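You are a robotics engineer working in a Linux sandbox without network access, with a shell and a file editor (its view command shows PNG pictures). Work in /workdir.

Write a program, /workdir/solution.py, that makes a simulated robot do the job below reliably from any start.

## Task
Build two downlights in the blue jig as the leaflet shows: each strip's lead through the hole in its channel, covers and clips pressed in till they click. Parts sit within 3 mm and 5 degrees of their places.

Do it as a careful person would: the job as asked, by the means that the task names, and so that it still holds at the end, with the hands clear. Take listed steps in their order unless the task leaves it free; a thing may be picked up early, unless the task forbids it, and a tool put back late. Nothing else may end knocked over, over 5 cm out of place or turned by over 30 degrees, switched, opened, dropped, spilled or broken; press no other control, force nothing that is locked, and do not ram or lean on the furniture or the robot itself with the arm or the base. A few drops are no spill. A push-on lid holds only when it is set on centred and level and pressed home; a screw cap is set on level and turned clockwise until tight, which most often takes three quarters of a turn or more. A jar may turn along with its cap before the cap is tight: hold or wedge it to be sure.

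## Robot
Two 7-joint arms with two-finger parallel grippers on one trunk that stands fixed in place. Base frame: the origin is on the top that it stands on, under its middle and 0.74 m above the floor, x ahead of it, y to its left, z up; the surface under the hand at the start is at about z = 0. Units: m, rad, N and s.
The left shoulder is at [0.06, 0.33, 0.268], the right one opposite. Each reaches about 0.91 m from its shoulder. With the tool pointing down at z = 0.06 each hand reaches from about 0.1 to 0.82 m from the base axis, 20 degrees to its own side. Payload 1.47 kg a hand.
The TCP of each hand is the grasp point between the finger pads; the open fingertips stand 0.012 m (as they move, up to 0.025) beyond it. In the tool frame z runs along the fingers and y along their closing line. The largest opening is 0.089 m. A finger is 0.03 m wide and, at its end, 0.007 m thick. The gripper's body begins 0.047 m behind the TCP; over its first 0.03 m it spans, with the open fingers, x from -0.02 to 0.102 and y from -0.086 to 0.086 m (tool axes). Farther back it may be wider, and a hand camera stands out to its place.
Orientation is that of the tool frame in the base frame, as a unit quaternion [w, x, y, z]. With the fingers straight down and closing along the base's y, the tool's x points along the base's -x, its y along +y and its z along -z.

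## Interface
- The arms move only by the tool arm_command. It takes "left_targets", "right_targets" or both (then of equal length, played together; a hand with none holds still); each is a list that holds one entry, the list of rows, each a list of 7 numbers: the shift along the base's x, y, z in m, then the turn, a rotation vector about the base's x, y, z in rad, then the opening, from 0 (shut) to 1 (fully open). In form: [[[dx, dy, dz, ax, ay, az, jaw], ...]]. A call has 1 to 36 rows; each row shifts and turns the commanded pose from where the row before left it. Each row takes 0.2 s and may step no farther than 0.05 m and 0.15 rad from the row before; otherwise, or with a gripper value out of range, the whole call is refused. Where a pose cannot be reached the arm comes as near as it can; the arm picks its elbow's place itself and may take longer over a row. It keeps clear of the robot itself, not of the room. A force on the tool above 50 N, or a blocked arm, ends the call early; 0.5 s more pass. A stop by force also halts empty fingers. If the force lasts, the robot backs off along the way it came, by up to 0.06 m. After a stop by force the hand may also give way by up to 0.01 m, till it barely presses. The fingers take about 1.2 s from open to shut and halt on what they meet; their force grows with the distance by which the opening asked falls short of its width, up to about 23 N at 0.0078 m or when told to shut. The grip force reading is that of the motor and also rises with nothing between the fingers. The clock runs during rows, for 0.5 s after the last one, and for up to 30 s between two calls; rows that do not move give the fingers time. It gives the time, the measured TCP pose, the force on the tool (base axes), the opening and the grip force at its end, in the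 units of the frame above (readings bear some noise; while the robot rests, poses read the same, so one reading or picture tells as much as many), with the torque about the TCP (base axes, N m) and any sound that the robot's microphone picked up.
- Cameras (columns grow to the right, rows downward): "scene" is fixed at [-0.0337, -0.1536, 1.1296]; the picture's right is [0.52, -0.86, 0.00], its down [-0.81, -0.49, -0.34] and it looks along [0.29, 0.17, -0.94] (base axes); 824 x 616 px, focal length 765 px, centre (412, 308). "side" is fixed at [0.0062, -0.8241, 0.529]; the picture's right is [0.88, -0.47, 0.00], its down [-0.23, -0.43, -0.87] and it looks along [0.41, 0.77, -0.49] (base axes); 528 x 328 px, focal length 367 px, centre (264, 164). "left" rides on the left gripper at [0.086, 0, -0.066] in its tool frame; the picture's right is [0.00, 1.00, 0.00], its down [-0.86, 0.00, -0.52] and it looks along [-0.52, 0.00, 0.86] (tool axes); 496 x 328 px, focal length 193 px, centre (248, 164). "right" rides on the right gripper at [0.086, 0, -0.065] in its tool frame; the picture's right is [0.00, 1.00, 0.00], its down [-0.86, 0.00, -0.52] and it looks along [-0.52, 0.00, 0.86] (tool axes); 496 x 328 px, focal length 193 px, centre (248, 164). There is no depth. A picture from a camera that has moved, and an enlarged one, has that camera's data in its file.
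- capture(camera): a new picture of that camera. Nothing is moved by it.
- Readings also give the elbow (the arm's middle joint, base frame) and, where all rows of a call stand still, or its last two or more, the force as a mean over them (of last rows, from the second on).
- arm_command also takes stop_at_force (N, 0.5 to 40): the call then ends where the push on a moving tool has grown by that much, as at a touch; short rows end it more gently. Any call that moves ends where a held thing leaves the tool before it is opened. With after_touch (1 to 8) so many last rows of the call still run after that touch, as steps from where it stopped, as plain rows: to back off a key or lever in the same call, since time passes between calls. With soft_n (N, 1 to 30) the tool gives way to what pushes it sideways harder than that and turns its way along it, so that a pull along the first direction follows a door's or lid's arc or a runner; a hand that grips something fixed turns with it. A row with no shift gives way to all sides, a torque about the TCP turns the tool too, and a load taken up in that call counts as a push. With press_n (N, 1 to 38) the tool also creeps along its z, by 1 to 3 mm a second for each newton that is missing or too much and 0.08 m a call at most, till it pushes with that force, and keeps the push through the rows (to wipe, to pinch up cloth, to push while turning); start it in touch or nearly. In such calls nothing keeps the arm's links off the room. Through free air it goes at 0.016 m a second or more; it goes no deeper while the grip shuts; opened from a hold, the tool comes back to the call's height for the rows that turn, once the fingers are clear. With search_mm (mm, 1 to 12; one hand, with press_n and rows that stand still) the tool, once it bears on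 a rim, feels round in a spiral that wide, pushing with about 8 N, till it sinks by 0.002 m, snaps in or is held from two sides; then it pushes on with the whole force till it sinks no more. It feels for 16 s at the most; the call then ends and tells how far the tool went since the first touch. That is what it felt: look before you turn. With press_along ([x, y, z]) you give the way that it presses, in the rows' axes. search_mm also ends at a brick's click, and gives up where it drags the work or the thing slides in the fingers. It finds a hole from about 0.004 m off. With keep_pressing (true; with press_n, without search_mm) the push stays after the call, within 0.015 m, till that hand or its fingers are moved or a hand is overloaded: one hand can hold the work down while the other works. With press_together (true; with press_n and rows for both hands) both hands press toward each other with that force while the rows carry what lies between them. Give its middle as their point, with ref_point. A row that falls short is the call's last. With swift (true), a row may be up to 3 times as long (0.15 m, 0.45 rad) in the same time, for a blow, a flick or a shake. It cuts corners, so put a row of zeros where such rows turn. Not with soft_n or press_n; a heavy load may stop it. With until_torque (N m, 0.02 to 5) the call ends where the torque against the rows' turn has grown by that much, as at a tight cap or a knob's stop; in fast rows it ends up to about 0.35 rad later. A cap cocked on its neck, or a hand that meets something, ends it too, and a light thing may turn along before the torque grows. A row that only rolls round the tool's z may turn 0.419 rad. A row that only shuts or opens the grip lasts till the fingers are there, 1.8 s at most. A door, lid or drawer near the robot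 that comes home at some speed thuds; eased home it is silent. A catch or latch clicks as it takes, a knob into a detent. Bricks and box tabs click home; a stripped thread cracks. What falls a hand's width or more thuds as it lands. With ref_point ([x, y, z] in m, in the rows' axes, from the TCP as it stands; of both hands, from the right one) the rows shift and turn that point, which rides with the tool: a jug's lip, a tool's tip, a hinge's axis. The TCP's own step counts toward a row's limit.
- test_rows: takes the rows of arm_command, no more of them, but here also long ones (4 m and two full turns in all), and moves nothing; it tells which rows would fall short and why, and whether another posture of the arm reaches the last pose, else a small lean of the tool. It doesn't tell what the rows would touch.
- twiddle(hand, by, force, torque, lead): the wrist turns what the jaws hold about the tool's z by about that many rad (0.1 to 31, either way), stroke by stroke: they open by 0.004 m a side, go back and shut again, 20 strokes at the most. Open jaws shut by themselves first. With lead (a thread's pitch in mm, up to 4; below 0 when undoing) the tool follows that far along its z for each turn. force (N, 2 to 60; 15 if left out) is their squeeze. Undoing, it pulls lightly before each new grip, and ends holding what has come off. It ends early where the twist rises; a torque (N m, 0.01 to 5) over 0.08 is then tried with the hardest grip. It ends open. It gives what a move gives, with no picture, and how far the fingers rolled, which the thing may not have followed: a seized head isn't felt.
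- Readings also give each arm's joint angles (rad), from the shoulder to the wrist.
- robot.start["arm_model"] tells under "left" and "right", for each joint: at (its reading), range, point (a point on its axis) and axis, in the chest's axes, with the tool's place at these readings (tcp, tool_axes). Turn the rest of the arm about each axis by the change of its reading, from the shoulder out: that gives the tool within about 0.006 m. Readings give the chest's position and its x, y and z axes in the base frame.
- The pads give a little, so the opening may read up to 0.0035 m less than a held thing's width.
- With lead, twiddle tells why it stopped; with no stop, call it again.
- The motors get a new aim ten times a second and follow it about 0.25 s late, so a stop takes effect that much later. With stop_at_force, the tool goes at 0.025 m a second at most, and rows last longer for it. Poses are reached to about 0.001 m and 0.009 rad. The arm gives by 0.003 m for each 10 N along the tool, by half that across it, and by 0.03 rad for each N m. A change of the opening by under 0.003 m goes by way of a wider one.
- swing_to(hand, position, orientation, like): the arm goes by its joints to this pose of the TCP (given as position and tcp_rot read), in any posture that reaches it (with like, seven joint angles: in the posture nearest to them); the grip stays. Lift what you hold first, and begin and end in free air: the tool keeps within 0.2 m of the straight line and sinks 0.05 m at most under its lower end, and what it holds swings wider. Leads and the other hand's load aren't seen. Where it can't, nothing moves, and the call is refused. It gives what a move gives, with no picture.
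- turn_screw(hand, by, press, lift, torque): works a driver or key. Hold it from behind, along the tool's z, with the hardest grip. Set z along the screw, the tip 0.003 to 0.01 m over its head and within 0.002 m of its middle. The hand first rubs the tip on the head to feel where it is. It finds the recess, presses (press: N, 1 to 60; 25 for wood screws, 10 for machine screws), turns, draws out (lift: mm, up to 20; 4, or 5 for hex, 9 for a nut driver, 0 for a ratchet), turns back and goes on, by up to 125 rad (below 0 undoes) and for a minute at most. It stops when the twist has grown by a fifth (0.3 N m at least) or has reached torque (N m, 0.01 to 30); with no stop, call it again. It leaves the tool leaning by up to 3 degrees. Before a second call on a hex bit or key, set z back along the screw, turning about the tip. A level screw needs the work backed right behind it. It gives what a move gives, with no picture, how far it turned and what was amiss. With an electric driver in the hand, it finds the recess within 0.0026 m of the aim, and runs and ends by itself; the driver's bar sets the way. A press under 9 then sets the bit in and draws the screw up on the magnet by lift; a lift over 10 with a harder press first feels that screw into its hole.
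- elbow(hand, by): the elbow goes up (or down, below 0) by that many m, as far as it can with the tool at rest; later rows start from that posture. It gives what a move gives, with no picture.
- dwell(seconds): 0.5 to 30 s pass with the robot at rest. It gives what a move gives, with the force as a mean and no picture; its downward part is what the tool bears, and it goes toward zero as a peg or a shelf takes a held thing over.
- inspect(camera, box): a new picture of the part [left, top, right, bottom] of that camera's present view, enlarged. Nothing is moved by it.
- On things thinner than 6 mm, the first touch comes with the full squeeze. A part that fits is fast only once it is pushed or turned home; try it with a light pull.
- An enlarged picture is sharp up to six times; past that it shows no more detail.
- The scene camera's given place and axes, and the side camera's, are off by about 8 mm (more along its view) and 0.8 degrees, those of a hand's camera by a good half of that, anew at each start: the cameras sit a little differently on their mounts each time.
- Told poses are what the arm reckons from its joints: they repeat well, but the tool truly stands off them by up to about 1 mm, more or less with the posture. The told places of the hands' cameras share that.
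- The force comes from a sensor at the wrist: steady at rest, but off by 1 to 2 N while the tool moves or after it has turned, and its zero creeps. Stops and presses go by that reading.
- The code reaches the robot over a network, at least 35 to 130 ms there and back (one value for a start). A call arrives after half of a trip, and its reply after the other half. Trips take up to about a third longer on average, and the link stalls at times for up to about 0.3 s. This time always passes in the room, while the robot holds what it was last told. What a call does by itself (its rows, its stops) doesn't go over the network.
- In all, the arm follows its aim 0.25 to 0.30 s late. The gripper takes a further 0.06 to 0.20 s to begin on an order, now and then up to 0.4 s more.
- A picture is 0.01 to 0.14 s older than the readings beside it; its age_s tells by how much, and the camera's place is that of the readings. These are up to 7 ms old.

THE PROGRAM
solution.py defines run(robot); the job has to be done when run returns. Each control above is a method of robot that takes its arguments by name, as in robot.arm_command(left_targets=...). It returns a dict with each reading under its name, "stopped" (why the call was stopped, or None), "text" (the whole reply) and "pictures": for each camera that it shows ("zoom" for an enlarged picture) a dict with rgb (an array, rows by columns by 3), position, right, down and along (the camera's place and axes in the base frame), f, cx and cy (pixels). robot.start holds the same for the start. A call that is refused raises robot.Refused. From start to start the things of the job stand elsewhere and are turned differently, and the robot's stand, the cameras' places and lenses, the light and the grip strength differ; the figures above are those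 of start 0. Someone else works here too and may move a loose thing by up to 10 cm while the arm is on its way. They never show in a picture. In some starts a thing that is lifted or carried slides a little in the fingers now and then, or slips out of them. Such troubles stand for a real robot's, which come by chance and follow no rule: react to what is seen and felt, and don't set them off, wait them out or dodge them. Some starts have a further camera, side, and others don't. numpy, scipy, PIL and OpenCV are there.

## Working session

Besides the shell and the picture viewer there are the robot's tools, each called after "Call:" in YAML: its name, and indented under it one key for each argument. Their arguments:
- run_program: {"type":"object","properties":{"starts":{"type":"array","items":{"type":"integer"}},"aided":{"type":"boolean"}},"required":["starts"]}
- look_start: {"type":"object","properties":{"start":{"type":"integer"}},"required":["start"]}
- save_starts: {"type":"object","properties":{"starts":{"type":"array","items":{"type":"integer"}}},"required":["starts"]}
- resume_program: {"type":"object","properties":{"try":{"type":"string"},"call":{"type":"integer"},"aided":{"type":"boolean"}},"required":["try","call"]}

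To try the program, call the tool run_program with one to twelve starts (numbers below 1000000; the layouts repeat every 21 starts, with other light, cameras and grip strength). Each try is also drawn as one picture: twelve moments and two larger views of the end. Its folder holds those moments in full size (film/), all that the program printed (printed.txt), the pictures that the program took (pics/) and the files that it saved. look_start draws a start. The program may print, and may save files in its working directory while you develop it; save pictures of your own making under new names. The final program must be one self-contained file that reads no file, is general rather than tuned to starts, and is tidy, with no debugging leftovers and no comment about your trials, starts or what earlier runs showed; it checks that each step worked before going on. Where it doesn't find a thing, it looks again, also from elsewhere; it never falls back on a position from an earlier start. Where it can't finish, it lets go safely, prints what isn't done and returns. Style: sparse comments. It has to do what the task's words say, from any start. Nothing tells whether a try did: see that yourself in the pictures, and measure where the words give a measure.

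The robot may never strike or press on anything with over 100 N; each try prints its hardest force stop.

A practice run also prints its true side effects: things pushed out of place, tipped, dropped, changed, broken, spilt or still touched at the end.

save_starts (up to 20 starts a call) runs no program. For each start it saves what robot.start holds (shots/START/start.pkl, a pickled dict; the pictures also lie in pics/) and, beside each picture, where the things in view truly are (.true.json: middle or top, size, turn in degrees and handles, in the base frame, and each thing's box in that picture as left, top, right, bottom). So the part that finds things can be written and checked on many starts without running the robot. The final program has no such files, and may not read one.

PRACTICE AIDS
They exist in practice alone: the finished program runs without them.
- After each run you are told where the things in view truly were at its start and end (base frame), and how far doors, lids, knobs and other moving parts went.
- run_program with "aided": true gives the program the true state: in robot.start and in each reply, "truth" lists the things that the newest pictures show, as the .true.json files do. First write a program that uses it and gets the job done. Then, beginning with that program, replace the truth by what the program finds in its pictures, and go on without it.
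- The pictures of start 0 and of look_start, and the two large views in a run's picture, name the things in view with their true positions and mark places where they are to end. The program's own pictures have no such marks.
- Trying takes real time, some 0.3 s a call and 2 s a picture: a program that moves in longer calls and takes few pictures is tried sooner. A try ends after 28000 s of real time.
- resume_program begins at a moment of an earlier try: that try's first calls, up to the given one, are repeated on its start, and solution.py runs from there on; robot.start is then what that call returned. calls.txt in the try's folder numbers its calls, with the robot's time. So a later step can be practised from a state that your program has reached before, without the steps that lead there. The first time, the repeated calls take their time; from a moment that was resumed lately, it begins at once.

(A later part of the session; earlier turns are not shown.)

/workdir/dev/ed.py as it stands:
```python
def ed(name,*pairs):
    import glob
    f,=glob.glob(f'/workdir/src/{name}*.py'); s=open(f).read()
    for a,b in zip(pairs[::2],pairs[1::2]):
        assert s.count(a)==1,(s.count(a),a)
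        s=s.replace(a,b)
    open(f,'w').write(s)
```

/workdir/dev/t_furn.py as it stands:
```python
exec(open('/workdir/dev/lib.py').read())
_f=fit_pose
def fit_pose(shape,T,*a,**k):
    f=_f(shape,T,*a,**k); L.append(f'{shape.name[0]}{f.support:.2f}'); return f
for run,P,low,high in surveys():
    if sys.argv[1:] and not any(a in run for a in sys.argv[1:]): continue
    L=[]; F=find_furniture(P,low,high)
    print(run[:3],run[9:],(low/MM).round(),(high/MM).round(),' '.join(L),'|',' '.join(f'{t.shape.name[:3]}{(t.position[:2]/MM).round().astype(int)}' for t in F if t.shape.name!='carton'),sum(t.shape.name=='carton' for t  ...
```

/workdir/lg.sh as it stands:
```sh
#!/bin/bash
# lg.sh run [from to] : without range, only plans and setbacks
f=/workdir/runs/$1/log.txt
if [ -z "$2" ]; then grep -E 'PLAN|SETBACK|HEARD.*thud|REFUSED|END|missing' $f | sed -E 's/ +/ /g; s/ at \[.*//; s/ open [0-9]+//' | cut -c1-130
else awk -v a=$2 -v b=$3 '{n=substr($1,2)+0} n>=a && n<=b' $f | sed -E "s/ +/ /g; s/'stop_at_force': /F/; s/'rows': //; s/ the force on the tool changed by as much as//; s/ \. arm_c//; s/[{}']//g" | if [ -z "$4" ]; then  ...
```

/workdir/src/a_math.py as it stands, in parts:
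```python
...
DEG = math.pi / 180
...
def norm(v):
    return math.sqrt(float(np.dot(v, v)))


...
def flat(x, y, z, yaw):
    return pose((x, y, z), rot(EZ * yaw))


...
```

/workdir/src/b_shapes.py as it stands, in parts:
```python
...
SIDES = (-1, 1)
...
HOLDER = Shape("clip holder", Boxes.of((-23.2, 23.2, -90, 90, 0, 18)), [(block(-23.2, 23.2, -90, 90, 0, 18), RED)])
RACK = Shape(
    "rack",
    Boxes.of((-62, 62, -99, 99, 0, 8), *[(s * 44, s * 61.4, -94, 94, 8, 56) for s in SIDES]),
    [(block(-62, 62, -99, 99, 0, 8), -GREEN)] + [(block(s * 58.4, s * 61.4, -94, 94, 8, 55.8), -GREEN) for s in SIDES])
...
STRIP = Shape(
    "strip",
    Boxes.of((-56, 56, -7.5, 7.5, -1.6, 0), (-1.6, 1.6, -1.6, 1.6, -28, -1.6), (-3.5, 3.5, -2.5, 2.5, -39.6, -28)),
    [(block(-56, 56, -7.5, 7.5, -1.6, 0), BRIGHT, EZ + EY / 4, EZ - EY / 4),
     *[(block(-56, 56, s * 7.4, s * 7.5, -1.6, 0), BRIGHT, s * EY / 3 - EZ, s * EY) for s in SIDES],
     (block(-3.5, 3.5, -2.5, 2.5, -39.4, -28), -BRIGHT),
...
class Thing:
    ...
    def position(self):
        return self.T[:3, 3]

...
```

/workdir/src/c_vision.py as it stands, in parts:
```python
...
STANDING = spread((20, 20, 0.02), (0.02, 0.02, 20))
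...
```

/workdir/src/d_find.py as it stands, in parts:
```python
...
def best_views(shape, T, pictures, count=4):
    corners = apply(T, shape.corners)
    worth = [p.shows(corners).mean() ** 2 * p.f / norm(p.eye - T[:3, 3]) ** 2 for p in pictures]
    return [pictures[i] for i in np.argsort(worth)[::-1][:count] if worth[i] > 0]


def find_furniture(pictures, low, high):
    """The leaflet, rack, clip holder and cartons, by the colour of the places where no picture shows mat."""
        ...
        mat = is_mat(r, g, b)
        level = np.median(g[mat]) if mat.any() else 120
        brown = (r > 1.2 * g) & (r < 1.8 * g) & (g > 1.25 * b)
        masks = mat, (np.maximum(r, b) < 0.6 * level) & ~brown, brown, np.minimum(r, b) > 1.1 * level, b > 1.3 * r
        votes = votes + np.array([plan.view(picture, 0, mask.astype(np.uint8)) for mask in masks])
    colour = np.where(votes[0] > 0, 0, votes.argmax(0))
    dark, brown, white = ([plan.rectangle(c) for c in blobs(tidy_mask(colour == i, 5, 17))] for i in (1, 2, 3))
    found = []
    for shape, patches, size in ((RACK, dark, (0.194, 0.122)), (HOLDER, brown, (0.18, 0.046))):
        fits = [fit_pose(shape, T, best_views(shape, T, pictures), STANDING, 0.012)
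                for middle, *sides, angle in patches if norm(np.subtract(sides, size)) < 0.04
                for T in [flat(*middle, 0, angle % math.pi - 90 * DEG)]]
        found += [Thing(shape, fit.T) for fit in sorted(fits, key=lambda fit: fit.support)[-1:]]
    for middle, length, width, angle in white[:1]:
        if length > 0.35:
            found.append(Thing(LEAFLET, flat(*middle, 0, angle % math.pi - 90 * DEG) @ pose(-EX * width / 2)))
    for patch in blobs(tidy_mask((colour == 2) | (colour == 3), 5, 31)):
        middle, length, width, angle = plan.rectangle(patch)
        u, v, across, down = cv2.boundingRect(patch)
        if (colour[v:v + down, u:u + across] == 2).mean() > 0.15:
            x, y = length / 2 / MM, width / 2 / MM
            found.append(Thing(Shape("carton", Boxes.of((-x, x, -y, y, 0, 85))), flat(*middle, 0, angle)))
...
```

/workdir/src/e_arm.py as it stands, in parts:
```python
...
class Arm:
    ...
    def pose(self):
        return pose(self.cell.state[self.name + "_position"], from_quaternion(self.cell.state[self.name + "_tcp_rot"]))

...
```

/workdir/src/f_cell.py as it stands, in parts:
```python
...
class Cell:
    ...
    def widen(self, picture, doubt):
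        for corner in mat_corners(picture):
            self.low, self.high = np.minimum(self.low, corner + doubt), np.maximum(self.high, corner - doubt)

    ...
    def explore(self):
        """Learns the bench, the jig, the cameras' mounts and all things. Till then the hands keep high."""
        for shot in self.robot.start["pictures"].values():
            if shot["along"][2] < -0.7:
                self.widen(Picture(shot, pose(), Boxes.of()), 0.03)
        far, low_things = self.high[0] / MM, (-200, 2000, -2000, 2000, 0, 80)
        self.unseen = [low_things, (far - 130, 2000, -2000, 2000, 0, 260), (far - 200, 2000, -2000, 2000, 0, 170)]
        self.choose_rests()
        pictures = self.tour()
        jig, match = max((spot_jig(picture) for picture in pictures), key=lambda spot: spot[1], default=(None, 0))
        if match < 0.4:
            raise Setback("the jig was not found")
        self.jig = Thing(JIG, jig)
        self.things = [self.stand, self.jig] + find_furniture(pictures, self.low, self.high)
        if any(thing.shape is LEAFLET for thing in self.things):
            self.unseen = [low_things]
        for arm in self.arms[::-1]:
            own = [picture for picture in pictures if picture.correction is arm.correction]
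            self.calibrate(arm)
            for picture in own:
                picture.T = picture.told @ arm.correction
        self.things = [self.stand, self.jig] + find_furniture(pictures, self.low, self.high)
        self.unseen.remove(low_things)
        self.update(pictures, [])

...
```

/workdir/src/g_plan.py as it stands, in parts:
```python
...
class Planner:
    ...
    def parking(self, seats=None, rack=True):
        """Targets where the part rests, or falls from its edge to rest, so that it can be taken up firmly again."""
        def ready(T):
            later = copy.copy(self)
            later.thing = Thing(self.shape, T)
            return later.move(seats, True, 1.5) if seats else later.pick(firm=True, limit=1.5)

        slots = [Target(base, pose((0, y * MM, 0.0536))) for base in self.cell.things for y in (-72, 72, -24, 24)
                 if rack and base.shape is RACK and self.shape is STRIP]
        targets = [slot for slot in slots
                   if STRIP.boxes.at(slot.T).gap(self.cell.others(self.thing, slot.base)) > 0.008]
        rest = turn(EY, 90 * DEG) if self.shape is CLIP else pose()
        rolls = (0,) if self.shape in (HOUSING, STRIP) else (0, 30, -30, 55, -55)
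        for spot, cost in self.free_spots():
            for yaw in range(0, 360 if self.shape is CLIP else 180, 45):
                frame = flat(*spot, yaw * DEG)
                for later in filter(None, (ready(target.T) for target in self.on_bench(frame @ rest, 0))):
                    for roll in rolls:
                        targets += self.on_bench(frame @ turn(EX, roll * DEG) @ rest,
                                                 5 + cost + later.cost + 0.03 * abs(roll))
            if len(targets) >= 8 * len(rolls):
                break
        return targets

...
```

View /workdir/v/s.png

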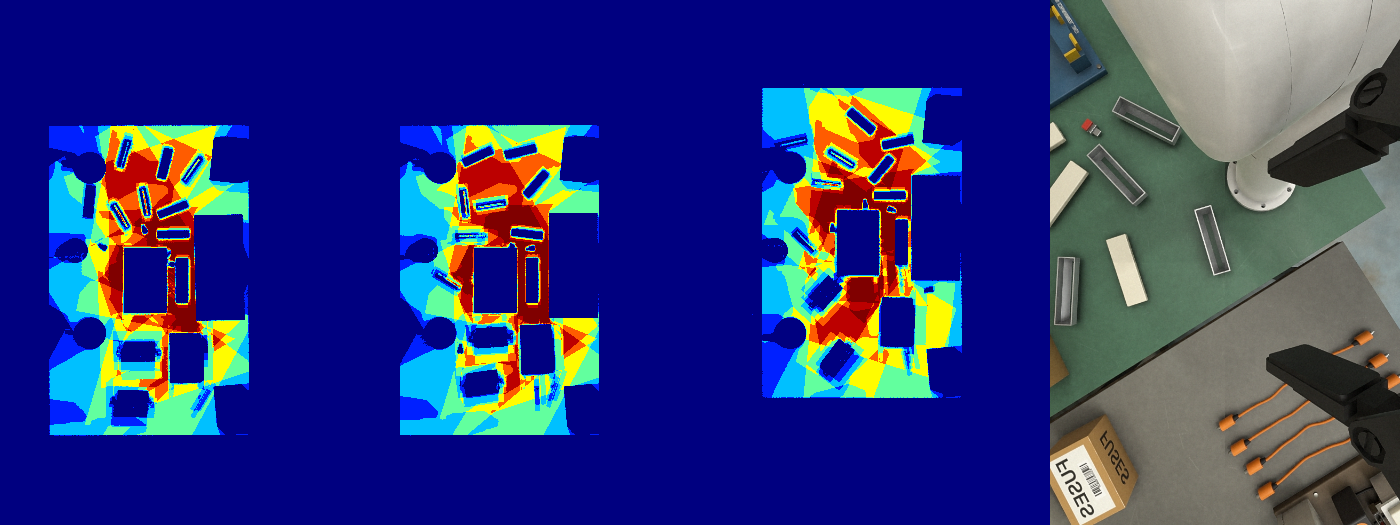

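```bash
cd /workdir && python3 - <<'E'
exec(open('/workdir/dev/ed.py').read())
ed('d_',"""    for shape, patches, size in ((RACK, dark, (0.194, 0.122)), (HOLDER, brown, (0.18, 0.046))):
        fits = [fit_pose(shape, T, best_views(shape, T, pictures), STANDING, 0.012)
                for middle, *sides, angle in patches if norm(np.subtract(sides, size)) < 0.04
                for T in [flat(*middle, 0, angle % math.pi - 90 * DEG)]]
        found += [Thing(shape, fit.T) for fit in sorted(fits, key=lambda fit: fit.support)[-1:]]
""","""    for shape, patches, size in ((RACK, dark, (0.198, 0.124)), (HOLDER, brown, (0.18, 0.046))):
        guesses = [flat(*middle, 0, angle % math.pi - 90 * DEG) @ pose((x * 0.01, y * 0.01, 0))
                   for middle, *sides, angle in patches if norm(np.subtract(sides, size)) < 0.06
                   for x, y in ((0, 0), *itertools.product(SIDES, SIDES))]
        fits = [fit_pose(shape, T, best_views(shape, T, pictures), STANDING, 0.012) for T in guesses]
        for rough in sorted(fits, key=lambda fit: fit.support)[-1:]:
            fit = fit_pose(shape, rough.T, best_views(shape, rough.T, pictures), STANDING)
            found.append(Thing(shape, fit.T, fit.support))
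""")
ed('f_',"""        self.things = [self.stand, self.jig] + find_furniture(pictures, self.low, self.high)
        self.unseen.remove(low_things)""","""        self.low = self.high = self.jig.position[:2]
        for picture in pictures:
            self.widen(picture, 0.012)
        self.things = [self.stand, self.jig] + find_furniture(pictures, self.low, self.high)
        self.unseen.remove(low_things)""")
ed('g_',"if rack and base.shape is RACK and self.shape is STRIP]","if rack and base.shape is RACK and base.belief > 0.5 and self.shape is STRIP]")
E
python3 dev/t_furn.py 21 30 27 | cut -c1-250; ./lg.sh 012_start23 233 246 | tail -8;  ./lg.sh 012_start23 306 316 | grep -v '\] r'; ./lg.sh 012_start23 488 503;  ./lg.sh 012_start23 582 594 q; ./lg.sh 012_start33 374 377
```

```text
005 21 [-104. -500.] [692. 736.] r0.30 r0.42 r0.42 r0.20 r0.21 r0.06 r0.05 r0.02 r0.05 r0.03 r0.00 r0.00 r0.00 r0.00 r0.00 r0.43 c0.82 c0.82 c0.82 c0.72 c0.82 c0.20 c0.44 c0.24 c0.21 c0.06 c0.82 | rac[436 428] cli[423 119] lea[478  69] 2
005 27 [-104. -548.] [696. 688.] r0.51 r0.55 r0.30 r0.37 r0.08 r0.03 r0.04 r0.04 r0.04 r0.02 r0.05 r0.18 r0.23 r0.00 r0.00 r0.51 c0.78 c0.78 c0.68 c0.78 c0.68 c0.79 | rac[463 357] cli[425  69] lea[494  10] 2
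005 30 [-104. -500.] [692. 736.] r0.50 r0.54 r0.24 r0.50 r0.24 r0.05 r0.10 r0.06 r0.05 r0.05 r0.00 r0.00 r0.00 r0.00 r0.00 r0.50 c0.82 c0.82 c0.82 c0.74 c0.82 c0.82 | rac[440 393] cli[424 119] lea[494  59] 2
012 21 [-100. -602.] [688. 728.] r0.17 r0.63 r0.63 r0.12 r0.13 r0.12 r0.09 r0.06 r0.10 r0.12 r0.16 r0.15 r0.03 r0.15 r0.14 r0.63 c0.11 c0.15 c0.15 c0.17 c0.11 c0.84 c0.84 c0.84 c0.84 c0.84 c0.84 | rac[438 429] cli[424 120] lea[478  71] 3
012 30 [ -98. -588.] [680. 720.] r0.75 r0.75 r0.75 r0.20 r0.02 r0.75 c0.09 c0.08 c0.05 c0.08 c0.10 c0.96 c0.96 c0.96 c0.96 c0.96 c0.96 | rac[441 394] cli[425 120] lea[496  60] 3
[240 321s] take #27 clip bel 0.99 sup 0.96 n 84 d=[-1.1 0.7 -0.9] r=[-0.1 -4.6 -0.3] [420.2 62.1 10.6] yaw 4.0 tilt 100.8
[241 326s] r F8, 21 [ -4.7 21. -91.2] jaw 52.0 [428.9 52.2 57.1] F [-0.1 0. 0.1] w 51.9
[242 326s] take #28 clip bel 0.99 sup 0.97 n 212 d=[ 0.2 -0. 0.3] r=[0.3 2. 0.4] [420.5 62.1 10.9] yaw 3.8 tilt 101.8
[243 329s] r F3.5, 8 [ 0.1 4.4 -21.3] jaw 52.0 [428.7 56.6 35.5] F [0. 0. 0.] w 51.9 
[244 330s] r 1 [0. 0. 0.] jaw 0.0 [430.3 56.3 37.3] F [ 2.2 -0.7 2.1] w 24.4 
[245 332s] r 1 [0. 0. 0.] jaw 52.0 [429. 57.1 35.4] F [ 0. 0.1 -0.1] w 51.9 
[245 332s] SETBACK the fingers did not shut on the clip
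[246 338s] r F16, 26 [ 4.1 -27.4 113.3] jaw 52.0 [434. 30.5 148.5] F [ 0. 0. -0.3] w 51.9
[311 441s] touch [0.4 0.6 0. ] False
[315 446s] SETBACK the clip is not seen where it was set down
[316 448s] . swing r [ 304.7 -322.5 193.9] F [-0.9 -1.7 1.6] w 34.4
[489 681s] r 1 [0. 0. 0.] jaw 45.0 [ 436.2 -460. 154.8] F [ 0.1 -0.1 0. ] w 45.6 
[490 681s] take #91 reflector bel 1.00 sup 1.00 n 206 d=[ 0.1 -0.1 -0. ] r=[ 0. -0. -0.] [ 436.1 -460.2 21.5] yaw 30.9 tilt 0.0
[491 686s] r F8, 22 [ -0.1 -0.2 -96.6] jaw 45.0 [ 436.1 -460.2 58.8] F [-0.1 0.3 0. ] w 45.6
[492 686s] take #92 reflector bel 1.00 sup 1.00 n 417 d=[-0.2 -0.1 -0. ] r=[ 0. -0. -0.] [ 436. -460.3 21.5] yaw 30.9 tilt 0.0
[493 688s] r F3.5, 7 [ -0.1 -0.1 -18.6] jaw 45.0 [ 436.5 -460.1 40.7] F [ 0.1 -0.2 0.1] w 45.6 
[494 689s] r 1 [0. 0. 0.] jaw 0.0 [ 436.5 -460.1 40.7] F [ 0.2 -0.3 0.3] w 30.4 
[495 691s] r F10, 4 [-0.5 -0.2 19.5] jaw 0.0 [ 435.7 -460. 60.3] F [-0.1 -0.1 -0.1] w 30.4 
[496 693s] r 7 [ 0.4 -0. 94.9] jaw 0.0 [ 436.3 -460.6 154.8] F [ 0.1 0. -0.3] w 30.4
[497 693s] load #93 reflector bel 0.95 sup 0.91 n 186 tool d=[-0.4 0. 2. ] r=[ 0. -0.1 -0.1] 
[498 696s] . swing r [352.3 39.6 163.9] F [-1.7 1.1 0.1] w 0.0 STOP ght han the held thing left the tool; the commanded
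[498 696s] SETBACK the reflector slipped out of its grip
[500 699s] . swing r [ 459.5 -310.9 277.5] F [ 0. -0.2 0. ] w 0.0
[501 702s] . swing r [ 271.6 -541.6 360.7] F [0.3 0. 0. ] w 0.0
[503 706s] . swing l [492.5 162.7 413.5] F [-0.1 0. -0.2] w 28.8
[582 810s] l F3.5, 6 [ -0.8 0.2 -17.9] jaw 45.0 [125.7 -54.7 40.2] F [-0.1 -0.3 -0.2] w 45.2 
[583 811s] l 1 [0. 0. 0.] jaw 0.0 [125.7 -54.6 40.2] F [ 0. -0.2 0.1] w 30.4 
[584 813s] l F10, 5 [ 0.2 0.9 20. ] jaw 0.0 [125.6 -53.2 60.1] F [ 0. 0.3 -0.5] w 30.4 
[585 814s] l 4 [ 0. -0.6 30.1] jaw 0.0 [125.6 -53.8 90.8] F [ 0.2 0.3 -0.4] w 30.4 
[586 814s] load #113 reflector bel 0.91 sup 0.87 n 191 tool d=[-0. 0.1 0.2] r=[-0. 0.1 -0.1] 
[586 814s] SETBACK the left arm found no way
[588 825s] l F3.5, 16 [ 0. 0. -62.9] jaw 0.0 [125.5 -53.6 40.2] F [-0.4 0.2 0.2] w 30.4 STOP row 15 q=1.32,0.11,0.07,2.54,-0.02,0.49,0.45
[589 826s] l 1 [0. 0. 0.] jaw 44.4 [125.5 -53.6 40.1] F [0. 0.1 0.3] w 44.4 
[590 828s] l 5 [ 0.1 -0.1 50.5] jaw 44.4 [125.7 -54. 90.9] F [-0.2 0.2 -0.5] w 44.4 q=1.31,-0.03,0.09,2.52,0.01,0.65,0.43
[590 828s] SETBACK the left arm found no way
[591 829s] . swing l [125.7 -53. 140.4] F [-0.3 -0.1 -0.2] w 44.4 q=1.31,-0.14,0.09,2.47,0.02,0.81,0.42
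[592 831s] . swing l [397.5 190.1 254.9] F [ 0. 0.3 -0.1] w 44.4 q=0.34,-0.37,0.05,2.33,0.02,1.18,0.20
[593 834s] . swing l [305.4 500.7 360.3] F [-0.1 0.6 0.3] w 44.4 q=-0.63,-0.60,0.02,2.20,0.01,1.54,-0.00
[374 496s] take #58 housing bel 1.00 sup 1.00 n 310 d=[ 0.1 0.6 -0. ] r=[ 0. -0. 0.5] [200.8 168.8 0. ] yaw 131.9 tilt 0.0
[375 501s] r F8, 21 [ -0.8 0.8 -91.8] jaw 34.0 [201.5 168.1 85.6] F [-0.2 0. 0. ] w 34.0
[376 501s] take #59 housing bel 0.56 sup 0.56 n 564 d=[ 0. 0. -0.] r=[0. 0. 0.] [200.9 168.8 0. ] yaw 131.9 tilt 0.0
[376 501s] SETBACK the housing is not where it was seen
[377 506s] r F16, 21 [ 0.1 -0.1 91.4] jaw 34.0 [201.4 168.2 177.3] F [0. 0.1 0.2] w 34.0
```

```bash
cd /workdir && wc -l src/*.py && ls runs | tail -20
```

```text
  108 src/a_math.py
  334 src/b_shapes.py
  210 src/c_vision.py
  278 src/d_find.py
  200 src/e_arm.py
  174 src/f_cell.py
  304 src/g_plan.py
  236 src/h_hands.py
  173 src/i_job.py
 2017 total
005_start30
005_start32
005_start33
005_start36
005_start37
005_start38
006_start2
006_start37
006_start4
007_start4
008_start4
009_start4
010_start4
011_start4
012_start21
012_start23
012_start26
012_start28
012_start30
012_start33
```

```bash
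cd /workdir && cat src/h_hands.py
```

```text
# ---------------------------------------------------------------- taking, passing, setting down and pressing

# In mm: a part's seat in what takes it; how far above it the part is still clear; how far short of it it may stop.
SEATS = {HOUSING: (0, 65, 30), STRIP: (0, 26, 25.6), REFLECTOR: (0, 26, 47.3), COVER: (0, 26, 56), CLIP: (82, 0, 26.4)}
CLEAR_ABOVE = {HOUSING: 18, STRIP: 46, REFLECTOR: 28, COVER: 12, CLIP: 16}
STOP_SHORT = {HOUSING: 6, STRIP: 3.5, REFLECTOR: 9, COVER: 3, CLIP: 4}
NUDGES = ((0, 0), (-1.5, 0), (1.5, 0), (0, 1.5), (0, -1.5), (-3, 0), (3, 0), (-4.5, 0), (4.5, 0))
SNAPPING = (COVER, CLIP)
UNMOVED = spread(0.1, 0.1)
SLID = spread((10, 0.1, 10), (0.1, 15, 0.1))
LEVEL = spread((20, 20, 0.05), (0.05, 0.05, 20))
UPRIGHT = spread(20, (0.05, 0.05, 20))
TOUCH, BUMP = 3.5, 8


def locate_load(holder, picture, slack):
    """Fits a held part, which is taken to lie as it was gripped unless a slid pose fits clearly better."""
    def fit(shift, angle, doubt, reach):
        pads = pose(EZ * (fingertip(holder.width) - 0.005))
        guess = holder.pose @ pads @ pose(np.multiply(shift, MM), rot(EY * angle * DEG)) @ inv(pads) @ holder.load.T
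        return fit_pose(holder.load.shape, guess, [picture], doubt, reach, slack=slack, axes=holder.pose[:3, :3])

    kept = fit((0, 0, 0), 0, UNMOVED, 0.001)
    if kept.belief > 0.9:
        return kept
    slid = max((fit(shift, angle, SLID, 0.006) for shift, angle in (
        ((0, 0, 0), 0), ((0, 0, 4), 0), ((7, 0, 0), 0), ((-7, 0, 0), 0), ((0, 0, 0), 12), ((0, 0, 0), -12))),
        key=lambda fit: fit.belief)
    return slid if slid.belief > max(kept.belief + 0.12, 0.6) else kept


def check_load(arm):
    load = arm.load
    picture = arm.close_up(load.boxes.at(arm.pose).corners())
    fit = locate_load(arm, picture, 0.3 * MM)
    DEBUG("load", Thing(load.shape, arm.pose @ load.T), fit, picture, arm.pose)
    load.T = inv(arm.pose) @ fit.T


def sight(thing, arm, pictures):
    """Measures a thing that an arm is about to grip."""
    if arm.other.load:
        fit = locate_load(arm.other, pictures[-1], 0.7 * MM)
    else:
        reach = 0.007 / len(pictures)
        fit = settle(thing.shape, thing.T, pictures, arm.cell.others(thing).grown(-MM), reach, 0.25 * MM)
    DEBUG("take", thing, fit, pictures[-1])
    if fit.belief < 0.75 * thing.belief and not arm.other.load:
        raise Setback(f"the {thing.shape.name} is not where it was seen")
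    thing.T = fit.T


def take(thing, visit):
    """Grips a thing, after looking at it from the hover and again from close above."""
    arm, grasp, cell = visit.arm, visit.grasp, visit.arm.cell
    tool = inv(thing.T) @ visit.goal
    tips = finger_boxes(grasp.width).at(visit.goal).corners()
    depth = (thing.boxes.corners() @ visit.back).max() - (tips @ visit.back).min()

    def fail(why):
        arm.grip(visit.opening)
        raise Setback(f"the fingers {why} the {thing.shape.name}")

    cell.tried.append((arm, thing.T @ grasp.tool))
    arm.swing(visit.q, visit.hover)
    arm.grip(visit.opening)
    pictures = []
    for distance, step, still, force in ((min(depth + 0.012, 0.04), 0.005, 2, BUMP), (0, 0.003, 0, TOUCH)):
        pictures.append(arm.close_up(thing.boxes.corners()))
        sight(thing, arm, pictures)
        visit.goal = thing.T @ tool
        visit.goal = raised(visit.goal, max(MM - finger_boxes(grasp.width).at(visit.goal).lowest(), 0))
        if (hand_boxes(visit.opening, grasp.width).at(visit.goal).gap(cell.solid(thing)) < -MM
                or apart(visit.goal, visit.hover)[1] > 15 * DEG):
            fail("have no room at")
        arm.glide(visit.before(distance), step, still, stop_at_force=force)
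        if apart(arm.pose, visit.before(distance))[0] > 0.003:
            fail("did not get to")
    arm.grip(0)
    if not max(grasp.width - 0.004, 0.0007) < arm.opening < grasp.width + 0.003:
        fail("did not shut on")
    arm.load, arm.width = Thing(thing.shape, inv(grasp.tool)), grasp.width
    arm.load.T[[0, 2], 3] += (inv(arm.pose) @ thing.T - inv(tool))[[0, 2], 3]


def let_go(arm, opening):
    arm.load = None
    arm.grip(opening)


def pick_up(thing, visit):
    arm, cell = visit.arm, visit.arm.cell
    DEBUG("plan", thing, visit)
    cell.to_check, cell.clicked = [thing.position], False
    arm.other.park()
    take(thing, visit)
    if arm.glide(visit.before(0.02), 0.005, 0, stop_at_force=BUMP + 2):
        arm.glide(visit.goal, 0.003, 0, stop_at_force=TOUCH)
        let_go(arm, visit.opening)
        raise Setback(f"the {thing.shape.name} is caught")
    cell.things.remove(thing)
    cell.to_check = []
    arm.glide(visit.hover)
    check_load(arm)


def hand_over(giver, thing, targets):
    """Passes the held thing to the other arm, for setting it on one of the targets."""
    visits = Planner(giver.cell, thing).meeting(giver, giver.load.T, giver.width, targets, 0.002)
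    if not visits:
        raise Setback(f"no way to pass the {thing.shape.name} to the other hand")
    give, receive = visits
    giver.swing(give.q, give.hover)
    giver.glide(give.goal)
    thing.T = giver.pose @ giver.load.T
    receive.goal = thing.T @ receive.grasp.tool
    take(thing, receive)
    let_go(giver, give.opening)
    giver.glide(give.hover, 0.01, 0)
    giver.park()
    check_load(receive.arm)


def aim_at(visit, shape):
    """Measures the load and what is to take it, and returns how far above the goal the load is still clear."""
    arm, target, base = visit.arm, visit.target, visit.target.base
    check_load(arm)
    if base:
        picture = arm.close_up(base.boxes.corners())
        others = Boxes.join([arm.cell.others(base), arm.load.boxes.at(arm.pose)]).grown(1.5 * MM)
        fit = fit_pose(base.shape, base.T, [picture], UPRIGHT if shape is CLIP else LEVEL, 0.004, others, 0.15 * MM)
        DEBUG("base", base, fit, picture)
        if fit.support > 0.6:
            base.T = fit.T
    visit.goal = target.release(arm.load, arm.width)
    if apart(visit.goal, visit.hover)[1] > 20 * DEG:
        raise Setback(f"the {shape.name} has turned in the fingers")
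    return max(CLEAR_ABOVE[shape] * MM - (visit.goal @ arm.load.T - target.T)[2, 3], 0.005)


def lower(visit, shape):
    """Lowers the load till it is home, and tells whether it is. A clip is home only once it has clicked."""
    arm, cell = visit.arm, visit.arm.cell
    snaps = visit.target.base and shape in SNAPPING
    dropping = (visit.goal @ arm.load.T - visit.target.T)[2, 3] > 0.004
    beyond = 0.005 if snaps else 0 if dropping else 0.001
    arm.glide(visit.before(-beyond), 0.001 if snaps else 0.002, 0, stop_at_force=TOUCH)
    short = (arm.pose - visit.goal)[2, 3] / MM
    DEBUG("touch", (arm.pose - visit.goal)[:3, 3] / MM, cell.clicked)
    if snaps and not cell.clicked and abs(short) < STOP_SHORT[shape]:
        arm.glide(raised(arm.pose, -0.008), 0.001, 0, stop_at_force=BUMP)
    return cell.clicked or (short < STOP_SHORT[shape] and not (snaps and shape is CLIP))


def set_down(arm, thing, targets):
    """Sets the held thing on one of the targets, feeling round for it if need be, and sees where it has come."""
    cell, shape = arm.cell, thing.shape
    visit = Planner(cell, thing).put(arm, arm.load.T, arm.width, targets)
    if not visit:
        raise Setback(f"no way to set the {shape.name} down")
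    target = visit.target
    cell.tried.append((None, target.T))
    arm.swing(visit.q, visit.hover)
    cell.to_check.append(target.T[:3, 3])
    clear = aim_at(visit, shape)
    for x, y in NUDGES if target.base else NUDGES[:2]:
        if arm.glide(visit.before(clear), 0.005, stop_at_force=BUMP):
            break
        clear = aim_at(visit, shape)
        visit.goal = pose(cell.jig.T[:3, :3] @ [x, y, 0] * MM) @ visit.goal
        arm.glide(visit.before(clear), 0.005, 0, stop_at_force=BUMP)
        if lower(visit, shape):
            let_go(arm, visit.opening)
            break
    if arm.load:
        raise Setback(f"the {shape.name} did not go home")
    thing.T = target.T
    cell.things.append(thing)
    arm.glide(visit.before(0.02), 0.005, 0, stop_at_force=BUMP)
    arm.glide(visit.hover)
    picture, others = arm.close_up(thing.boxes.corners()), cell.others(thing).grown(-0.5 * MM)
    if target.base:
        fit = fit_pose(shape, thing.T, [picture], LEVEL, 0.003, others, 0.4 * MM)
    else:
        fit = settle(shape, thing.T, [picture], others, 0.006, 0.3 * MM)
    DEBUG("placed", thing, fit, picture, target.T)
    if not cell.clicked:
        if fit.belief < (0.55 if target.base else 0.8):
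            raise Setback(f"the {shape.name} is not seen where it was set down")
        thing.T, thing.belief = fit.T, fit.belief
    cell.to_check.pop()


def lay_down(arm):
    """Empties a hand over the clear bench; it may have caught its load again in an unknown way."""
    known = arm.load is not None
    if not known:
        arm.load, arm.width = Thing(Shape("part", Boxes.of((-60, 60, -25, 25, 10, 65))), pose()), arm.opening
    thing = Thing(arm.load.shape, arm.pose @ arm.load.T)
    planner = Planner(arm.cell, thing)
    visit = ((known and planner.put(arm, arm.load.T, arm.width, planner.parking(rack=False)))
             or planner.put(arm, arm.load.T, arm.width, planner.anywhere(arm.load.T, arm.width)))
    try:
        if visit:
            arm.other.park()
            arm.swing(visit.q, visit.hover)
    finally:
        above = arm.pose
        arm.load = None
        fall = min(hand_boxes(arm.opening).at(above).lowest() - 0.003, 0.2)
        arm.glide(visit.goal if visit and known and arm.hover is not None else raised(above, -fall), 0.004, 0,
                  stop_at_force=TOUCH)
        arm.cell.to_check.append(arm.pose[:3, 3])
        arm.grip(arm.opening + 0.014)
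        arm.glide(above)


def press(cell, thing):
    """Presses a seated cover or clip with the shut fingertips till it clicks."""
    visit = Planner(cell, thing).press()
    if not visit:
        raise Setback(f"no way to press the {thing.shape.name}")
    arm = visit.arm
    arm.other.park()
    arm.swing(visit.q, visit.hover)
    arm.grip(0)
    for along, force in ((0, 8), (30, 12), (-30, 12), (0, 25)) if thing.shape is COVER else ((0, 6), (0, 12)):
        goal = pose(thing.T[:3, 0] * along * MM) @ visit.goal
        if cell.clicked or arm.glide(raised(goal, 0.008), 0.005, 0, stop_at_force=BUMP):
            break
        arm.glide(raised(goal, -0.025), 0.001, 0, stop_at_force=force)
        DEBUG("pressed", (arm.pose - goal)[:3, 3] / MM, cell.clicked)
        arm.glide(raised(goal, 0.008), still=0)
    arm.glide(visit.hover)
```

```bash
cd /workdir && cat src/i_job.py
```

```text
# ---------------------------------------------------------------- the job

DETOUR = 2.5


def sits_on(thing, seat):
    offset = (inv(seat.T) @ thing.T)[:3, 3]
    angle = min(apart(thing.T @ twin, seat.T)[1] for twin in TWINS)
    return norm(offset[:2]) < 0.0032 and -0.005 < offset[2] < 0.003 and angle < (15 if thing.shape is CLIP else 6) * DEG


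class Fitter:
    """Does the steps of the leaflet in their order."""

    def __init__(self, cell):
        self.cell = cell
        self.open_seats, self.pressed = {}, []

    def carry(self, thing, targets, firm=False, limit=math.inf):
        """Brings a thing to one of the targets with one hand; tells whether there was a way."""
        visit = Planner(self.cell, thing).move(targets, firm, limit)
        if visit:
            pick_up(thing, visit)
            set_down(visit.arm, thing, targets)
        return bool(visit)

    def pass_on(self, thing, targets):
        """Brings a thing to one of the targets from hand to hand; tells whether there was a way."""
        planner = Planner(self.cell, thing)
        visit = planner.pick(lambda arm, grasp: planner.meeting(arm, inv(grasp.tool), grasp.width, targets),
                             limit=3 if thing.shape is CLIP else 9)
        if visit:
            pick_up(thing, visit)
            hand_over(visit.arm, thing, targets)
            set_down(visit.arm.other, thing, targets)
        return bool(visit)

    def set_aside(self, thing, spots=()):
        """Moves a thing to where it rests the right way up with room round it, or else just into the clear."""
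        planner = Planner(self.cell, thing)
        visit = planner.pick()
        if visit:
            spots = spots or planner.parking()
            if not (self.carry(thing, spots, limit=visit.cost + DETOUR) or self.pass_on(thing, spots)):
                pick_up(thing, visit)
                lay_down(visit.arm)
        return bool(visit)

    def forward(self, thing, ease):
        """Brings a thing to an open seat, or to where it can be gripped for that; ease is its cheapest pick's cost."""
        seats = self.open_seats[thing.shape]
        if self.carry(thing, seats, True, ease + DETOUR):
            return True
        on_its_side = thing.shape is STRIP and tilt_of(thing.T) > 40 * DEG
        spots = [] if on_its_side else Planner(self.cell, thing).parking(seats)
        return (not spots and self.pass_on(thing, seats)) or self.set_aside(thing, spots)

    def in_the_way(self, shape):
        """Loose things that lie over the open seats, or that the housings would shut in; the highest first."""
        room = Boxes.join(shape.boxes.at(seat.T) for seat in self.open_seats[shape])
        for thing in sorted(self.cell.loose(), key=lambda thing: -thing.position[2]):
            gap = thing.boxes.gap(room.swept(EZ * 0.05), 0.07)
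            if gap < 0.006 or (shape is HOUSING and thing.shape is not HOUSING and gap < 0.06
                               and not Planner(self.cell, thing, room.swept(EZ * 0.02)).pick(limit=3)):
                yield thing

    def secure(self, thing, seat):
        """Counts a thing on its seat as fitted, after pressing it if it has yet to click."""
        cell = self.cell
        if thing.shape in SNAPPING and not cell.clicked:
            cell.to_check = [thing.position]
            self.pressed.append(seat)
            press(cell, thing)
            if not cell.clicked:
                raise Setback(f"the {thing.shape.name} did not click")
            cell.to_check = []
        cell.clicked = False
        cell.fitted.append(thing)
        self.open_seats[thing.shape].remove(seat)

    def advance(self, shape):
        """Does the next thing toward fitting a part of that shape."""
        cell, seats = self.cell, self.open_seats[shape]
        for thing, seat in itertools.product(cell.loose(shape), seats):
            if sits_on(thing, seat) and (cell.clicked or self.pressed.count(seat) < 2):
                return self.secure(thing, seat)
        candidates = cell.loose(shape)
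        for thing in self.in_the_way(shape):
            if thing.shape is shape and Planner(cell, thing).pick():
                candidates = [thing]
                break
            if self.set_aside(thing):
                return None
        ease = {thing: visit.cost for thing in candidates for visit in [Planner(cell, thing).pick()] if visit}
        if any(self.forward(thing, ease[thing]) for thing in sorted(ease, key=ease.get)):
            return None
        near = solids(candidates)
        for thing in sorted(cell.loose(), key=lambda thing: thing.boxes.gap(near, 0.04)):
            if thing not in candidates and thing.boxes.gap(near, 0.04) < 0.03 and self.set_aside(thing):
                return None
        cell.to_check = [thing.position for thing in candidates]
        raise Setback(f"no {shape.name} can be taken")

    def free_hands(self):
        """Draws both hands back and lays down what they hold."""
        arms = sorted(self.cell.arms, key=lambda arm: arm.load is not None)
        for arm in arms:
            if arm.hover is not None and apart(arm.pose, arm.hover)[0] > 0.005:
                arm.glide(arm.hover, 0.005, stop_at_force=2 * BUMP)
        for arm in arms:
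            if arm.jaw == 0:
                arm.call(self.cell.robot.dwell, seconds=1)
                if arm.opening > 0.0007:
                    lay_down(arm)

    def take_stock(self, shape):
        """Looks at the places where something may have changed, and everywhere if a part is missing then."""
        cell, seen = self.cell, []
        while cell.to_check:
            point = cell.to_check.pop()
            if all(norm((point - other)[:2]) > 0.08 for other in seen):
                seen.append(point)
                cell.look_round(point)
        if cell.missing() and (seen or not cell.loose(shape)):
            cell.look_everywhere()

    def fit_all(self, shape):
        cell = self.cell
        bases = [cell.jig] if shape is HOUSING else [thing for thing in cell.fitted if thing.shape is HOUSING]
        seats = self.open_seats.setdefault(
            shape, [Target(base, pose(np.array(SEATS[shape]) * [s, s, 1] * MM)) for base in bases for s in SIDES])
        for _ in range(30):
            if not seats:
                break
            DEBUG("checkpoint", self)
            try:
                self.free_hands()
                self.take_stock(shape)
                self.advance(shape)
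            except (Setback, cell.robot.Refused) as setback:
                print(f"Trying again: {setback}.")
                DEBUG("SETBACK", setback)
        return not seats

    def build(self):
        self.cell.explore()
        DEBUG("explored", self.cell)
        for shape in PARTS:
            if not self.fit_all(shape):
                raise Setback(f"a {shape.name} could not be fitted")

    def leave(self):
        """Lets go of everything and takes the hands clear."""
        for step in 2 * [self.free_hands, *(arm.park for arm in self.cell.arms)]:
            with contextlib.suppress(Setback, self.cell.robot.Refused):
                step()

    def undone(self):
        counts = {shape: count - sum(t.shape is shape for t in self.cell.fitted) for shape, count in PARTS.items()}
        return [f"{count} x {shape.name}" for shape, count in counts.items() if count]


def run(robot):
    fitter = Fitter(Cell(robot))
    try:
        fitter.build()
    except (Setback, robot.Refused) as trouble:
        print(f"Stopped: {trouble}.")
    finally:
        fitter.leave()
        print(f"Not fitted: {', '.join(fitter.undone())}." if fitter.undone() else "Both downlights are built.")
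```

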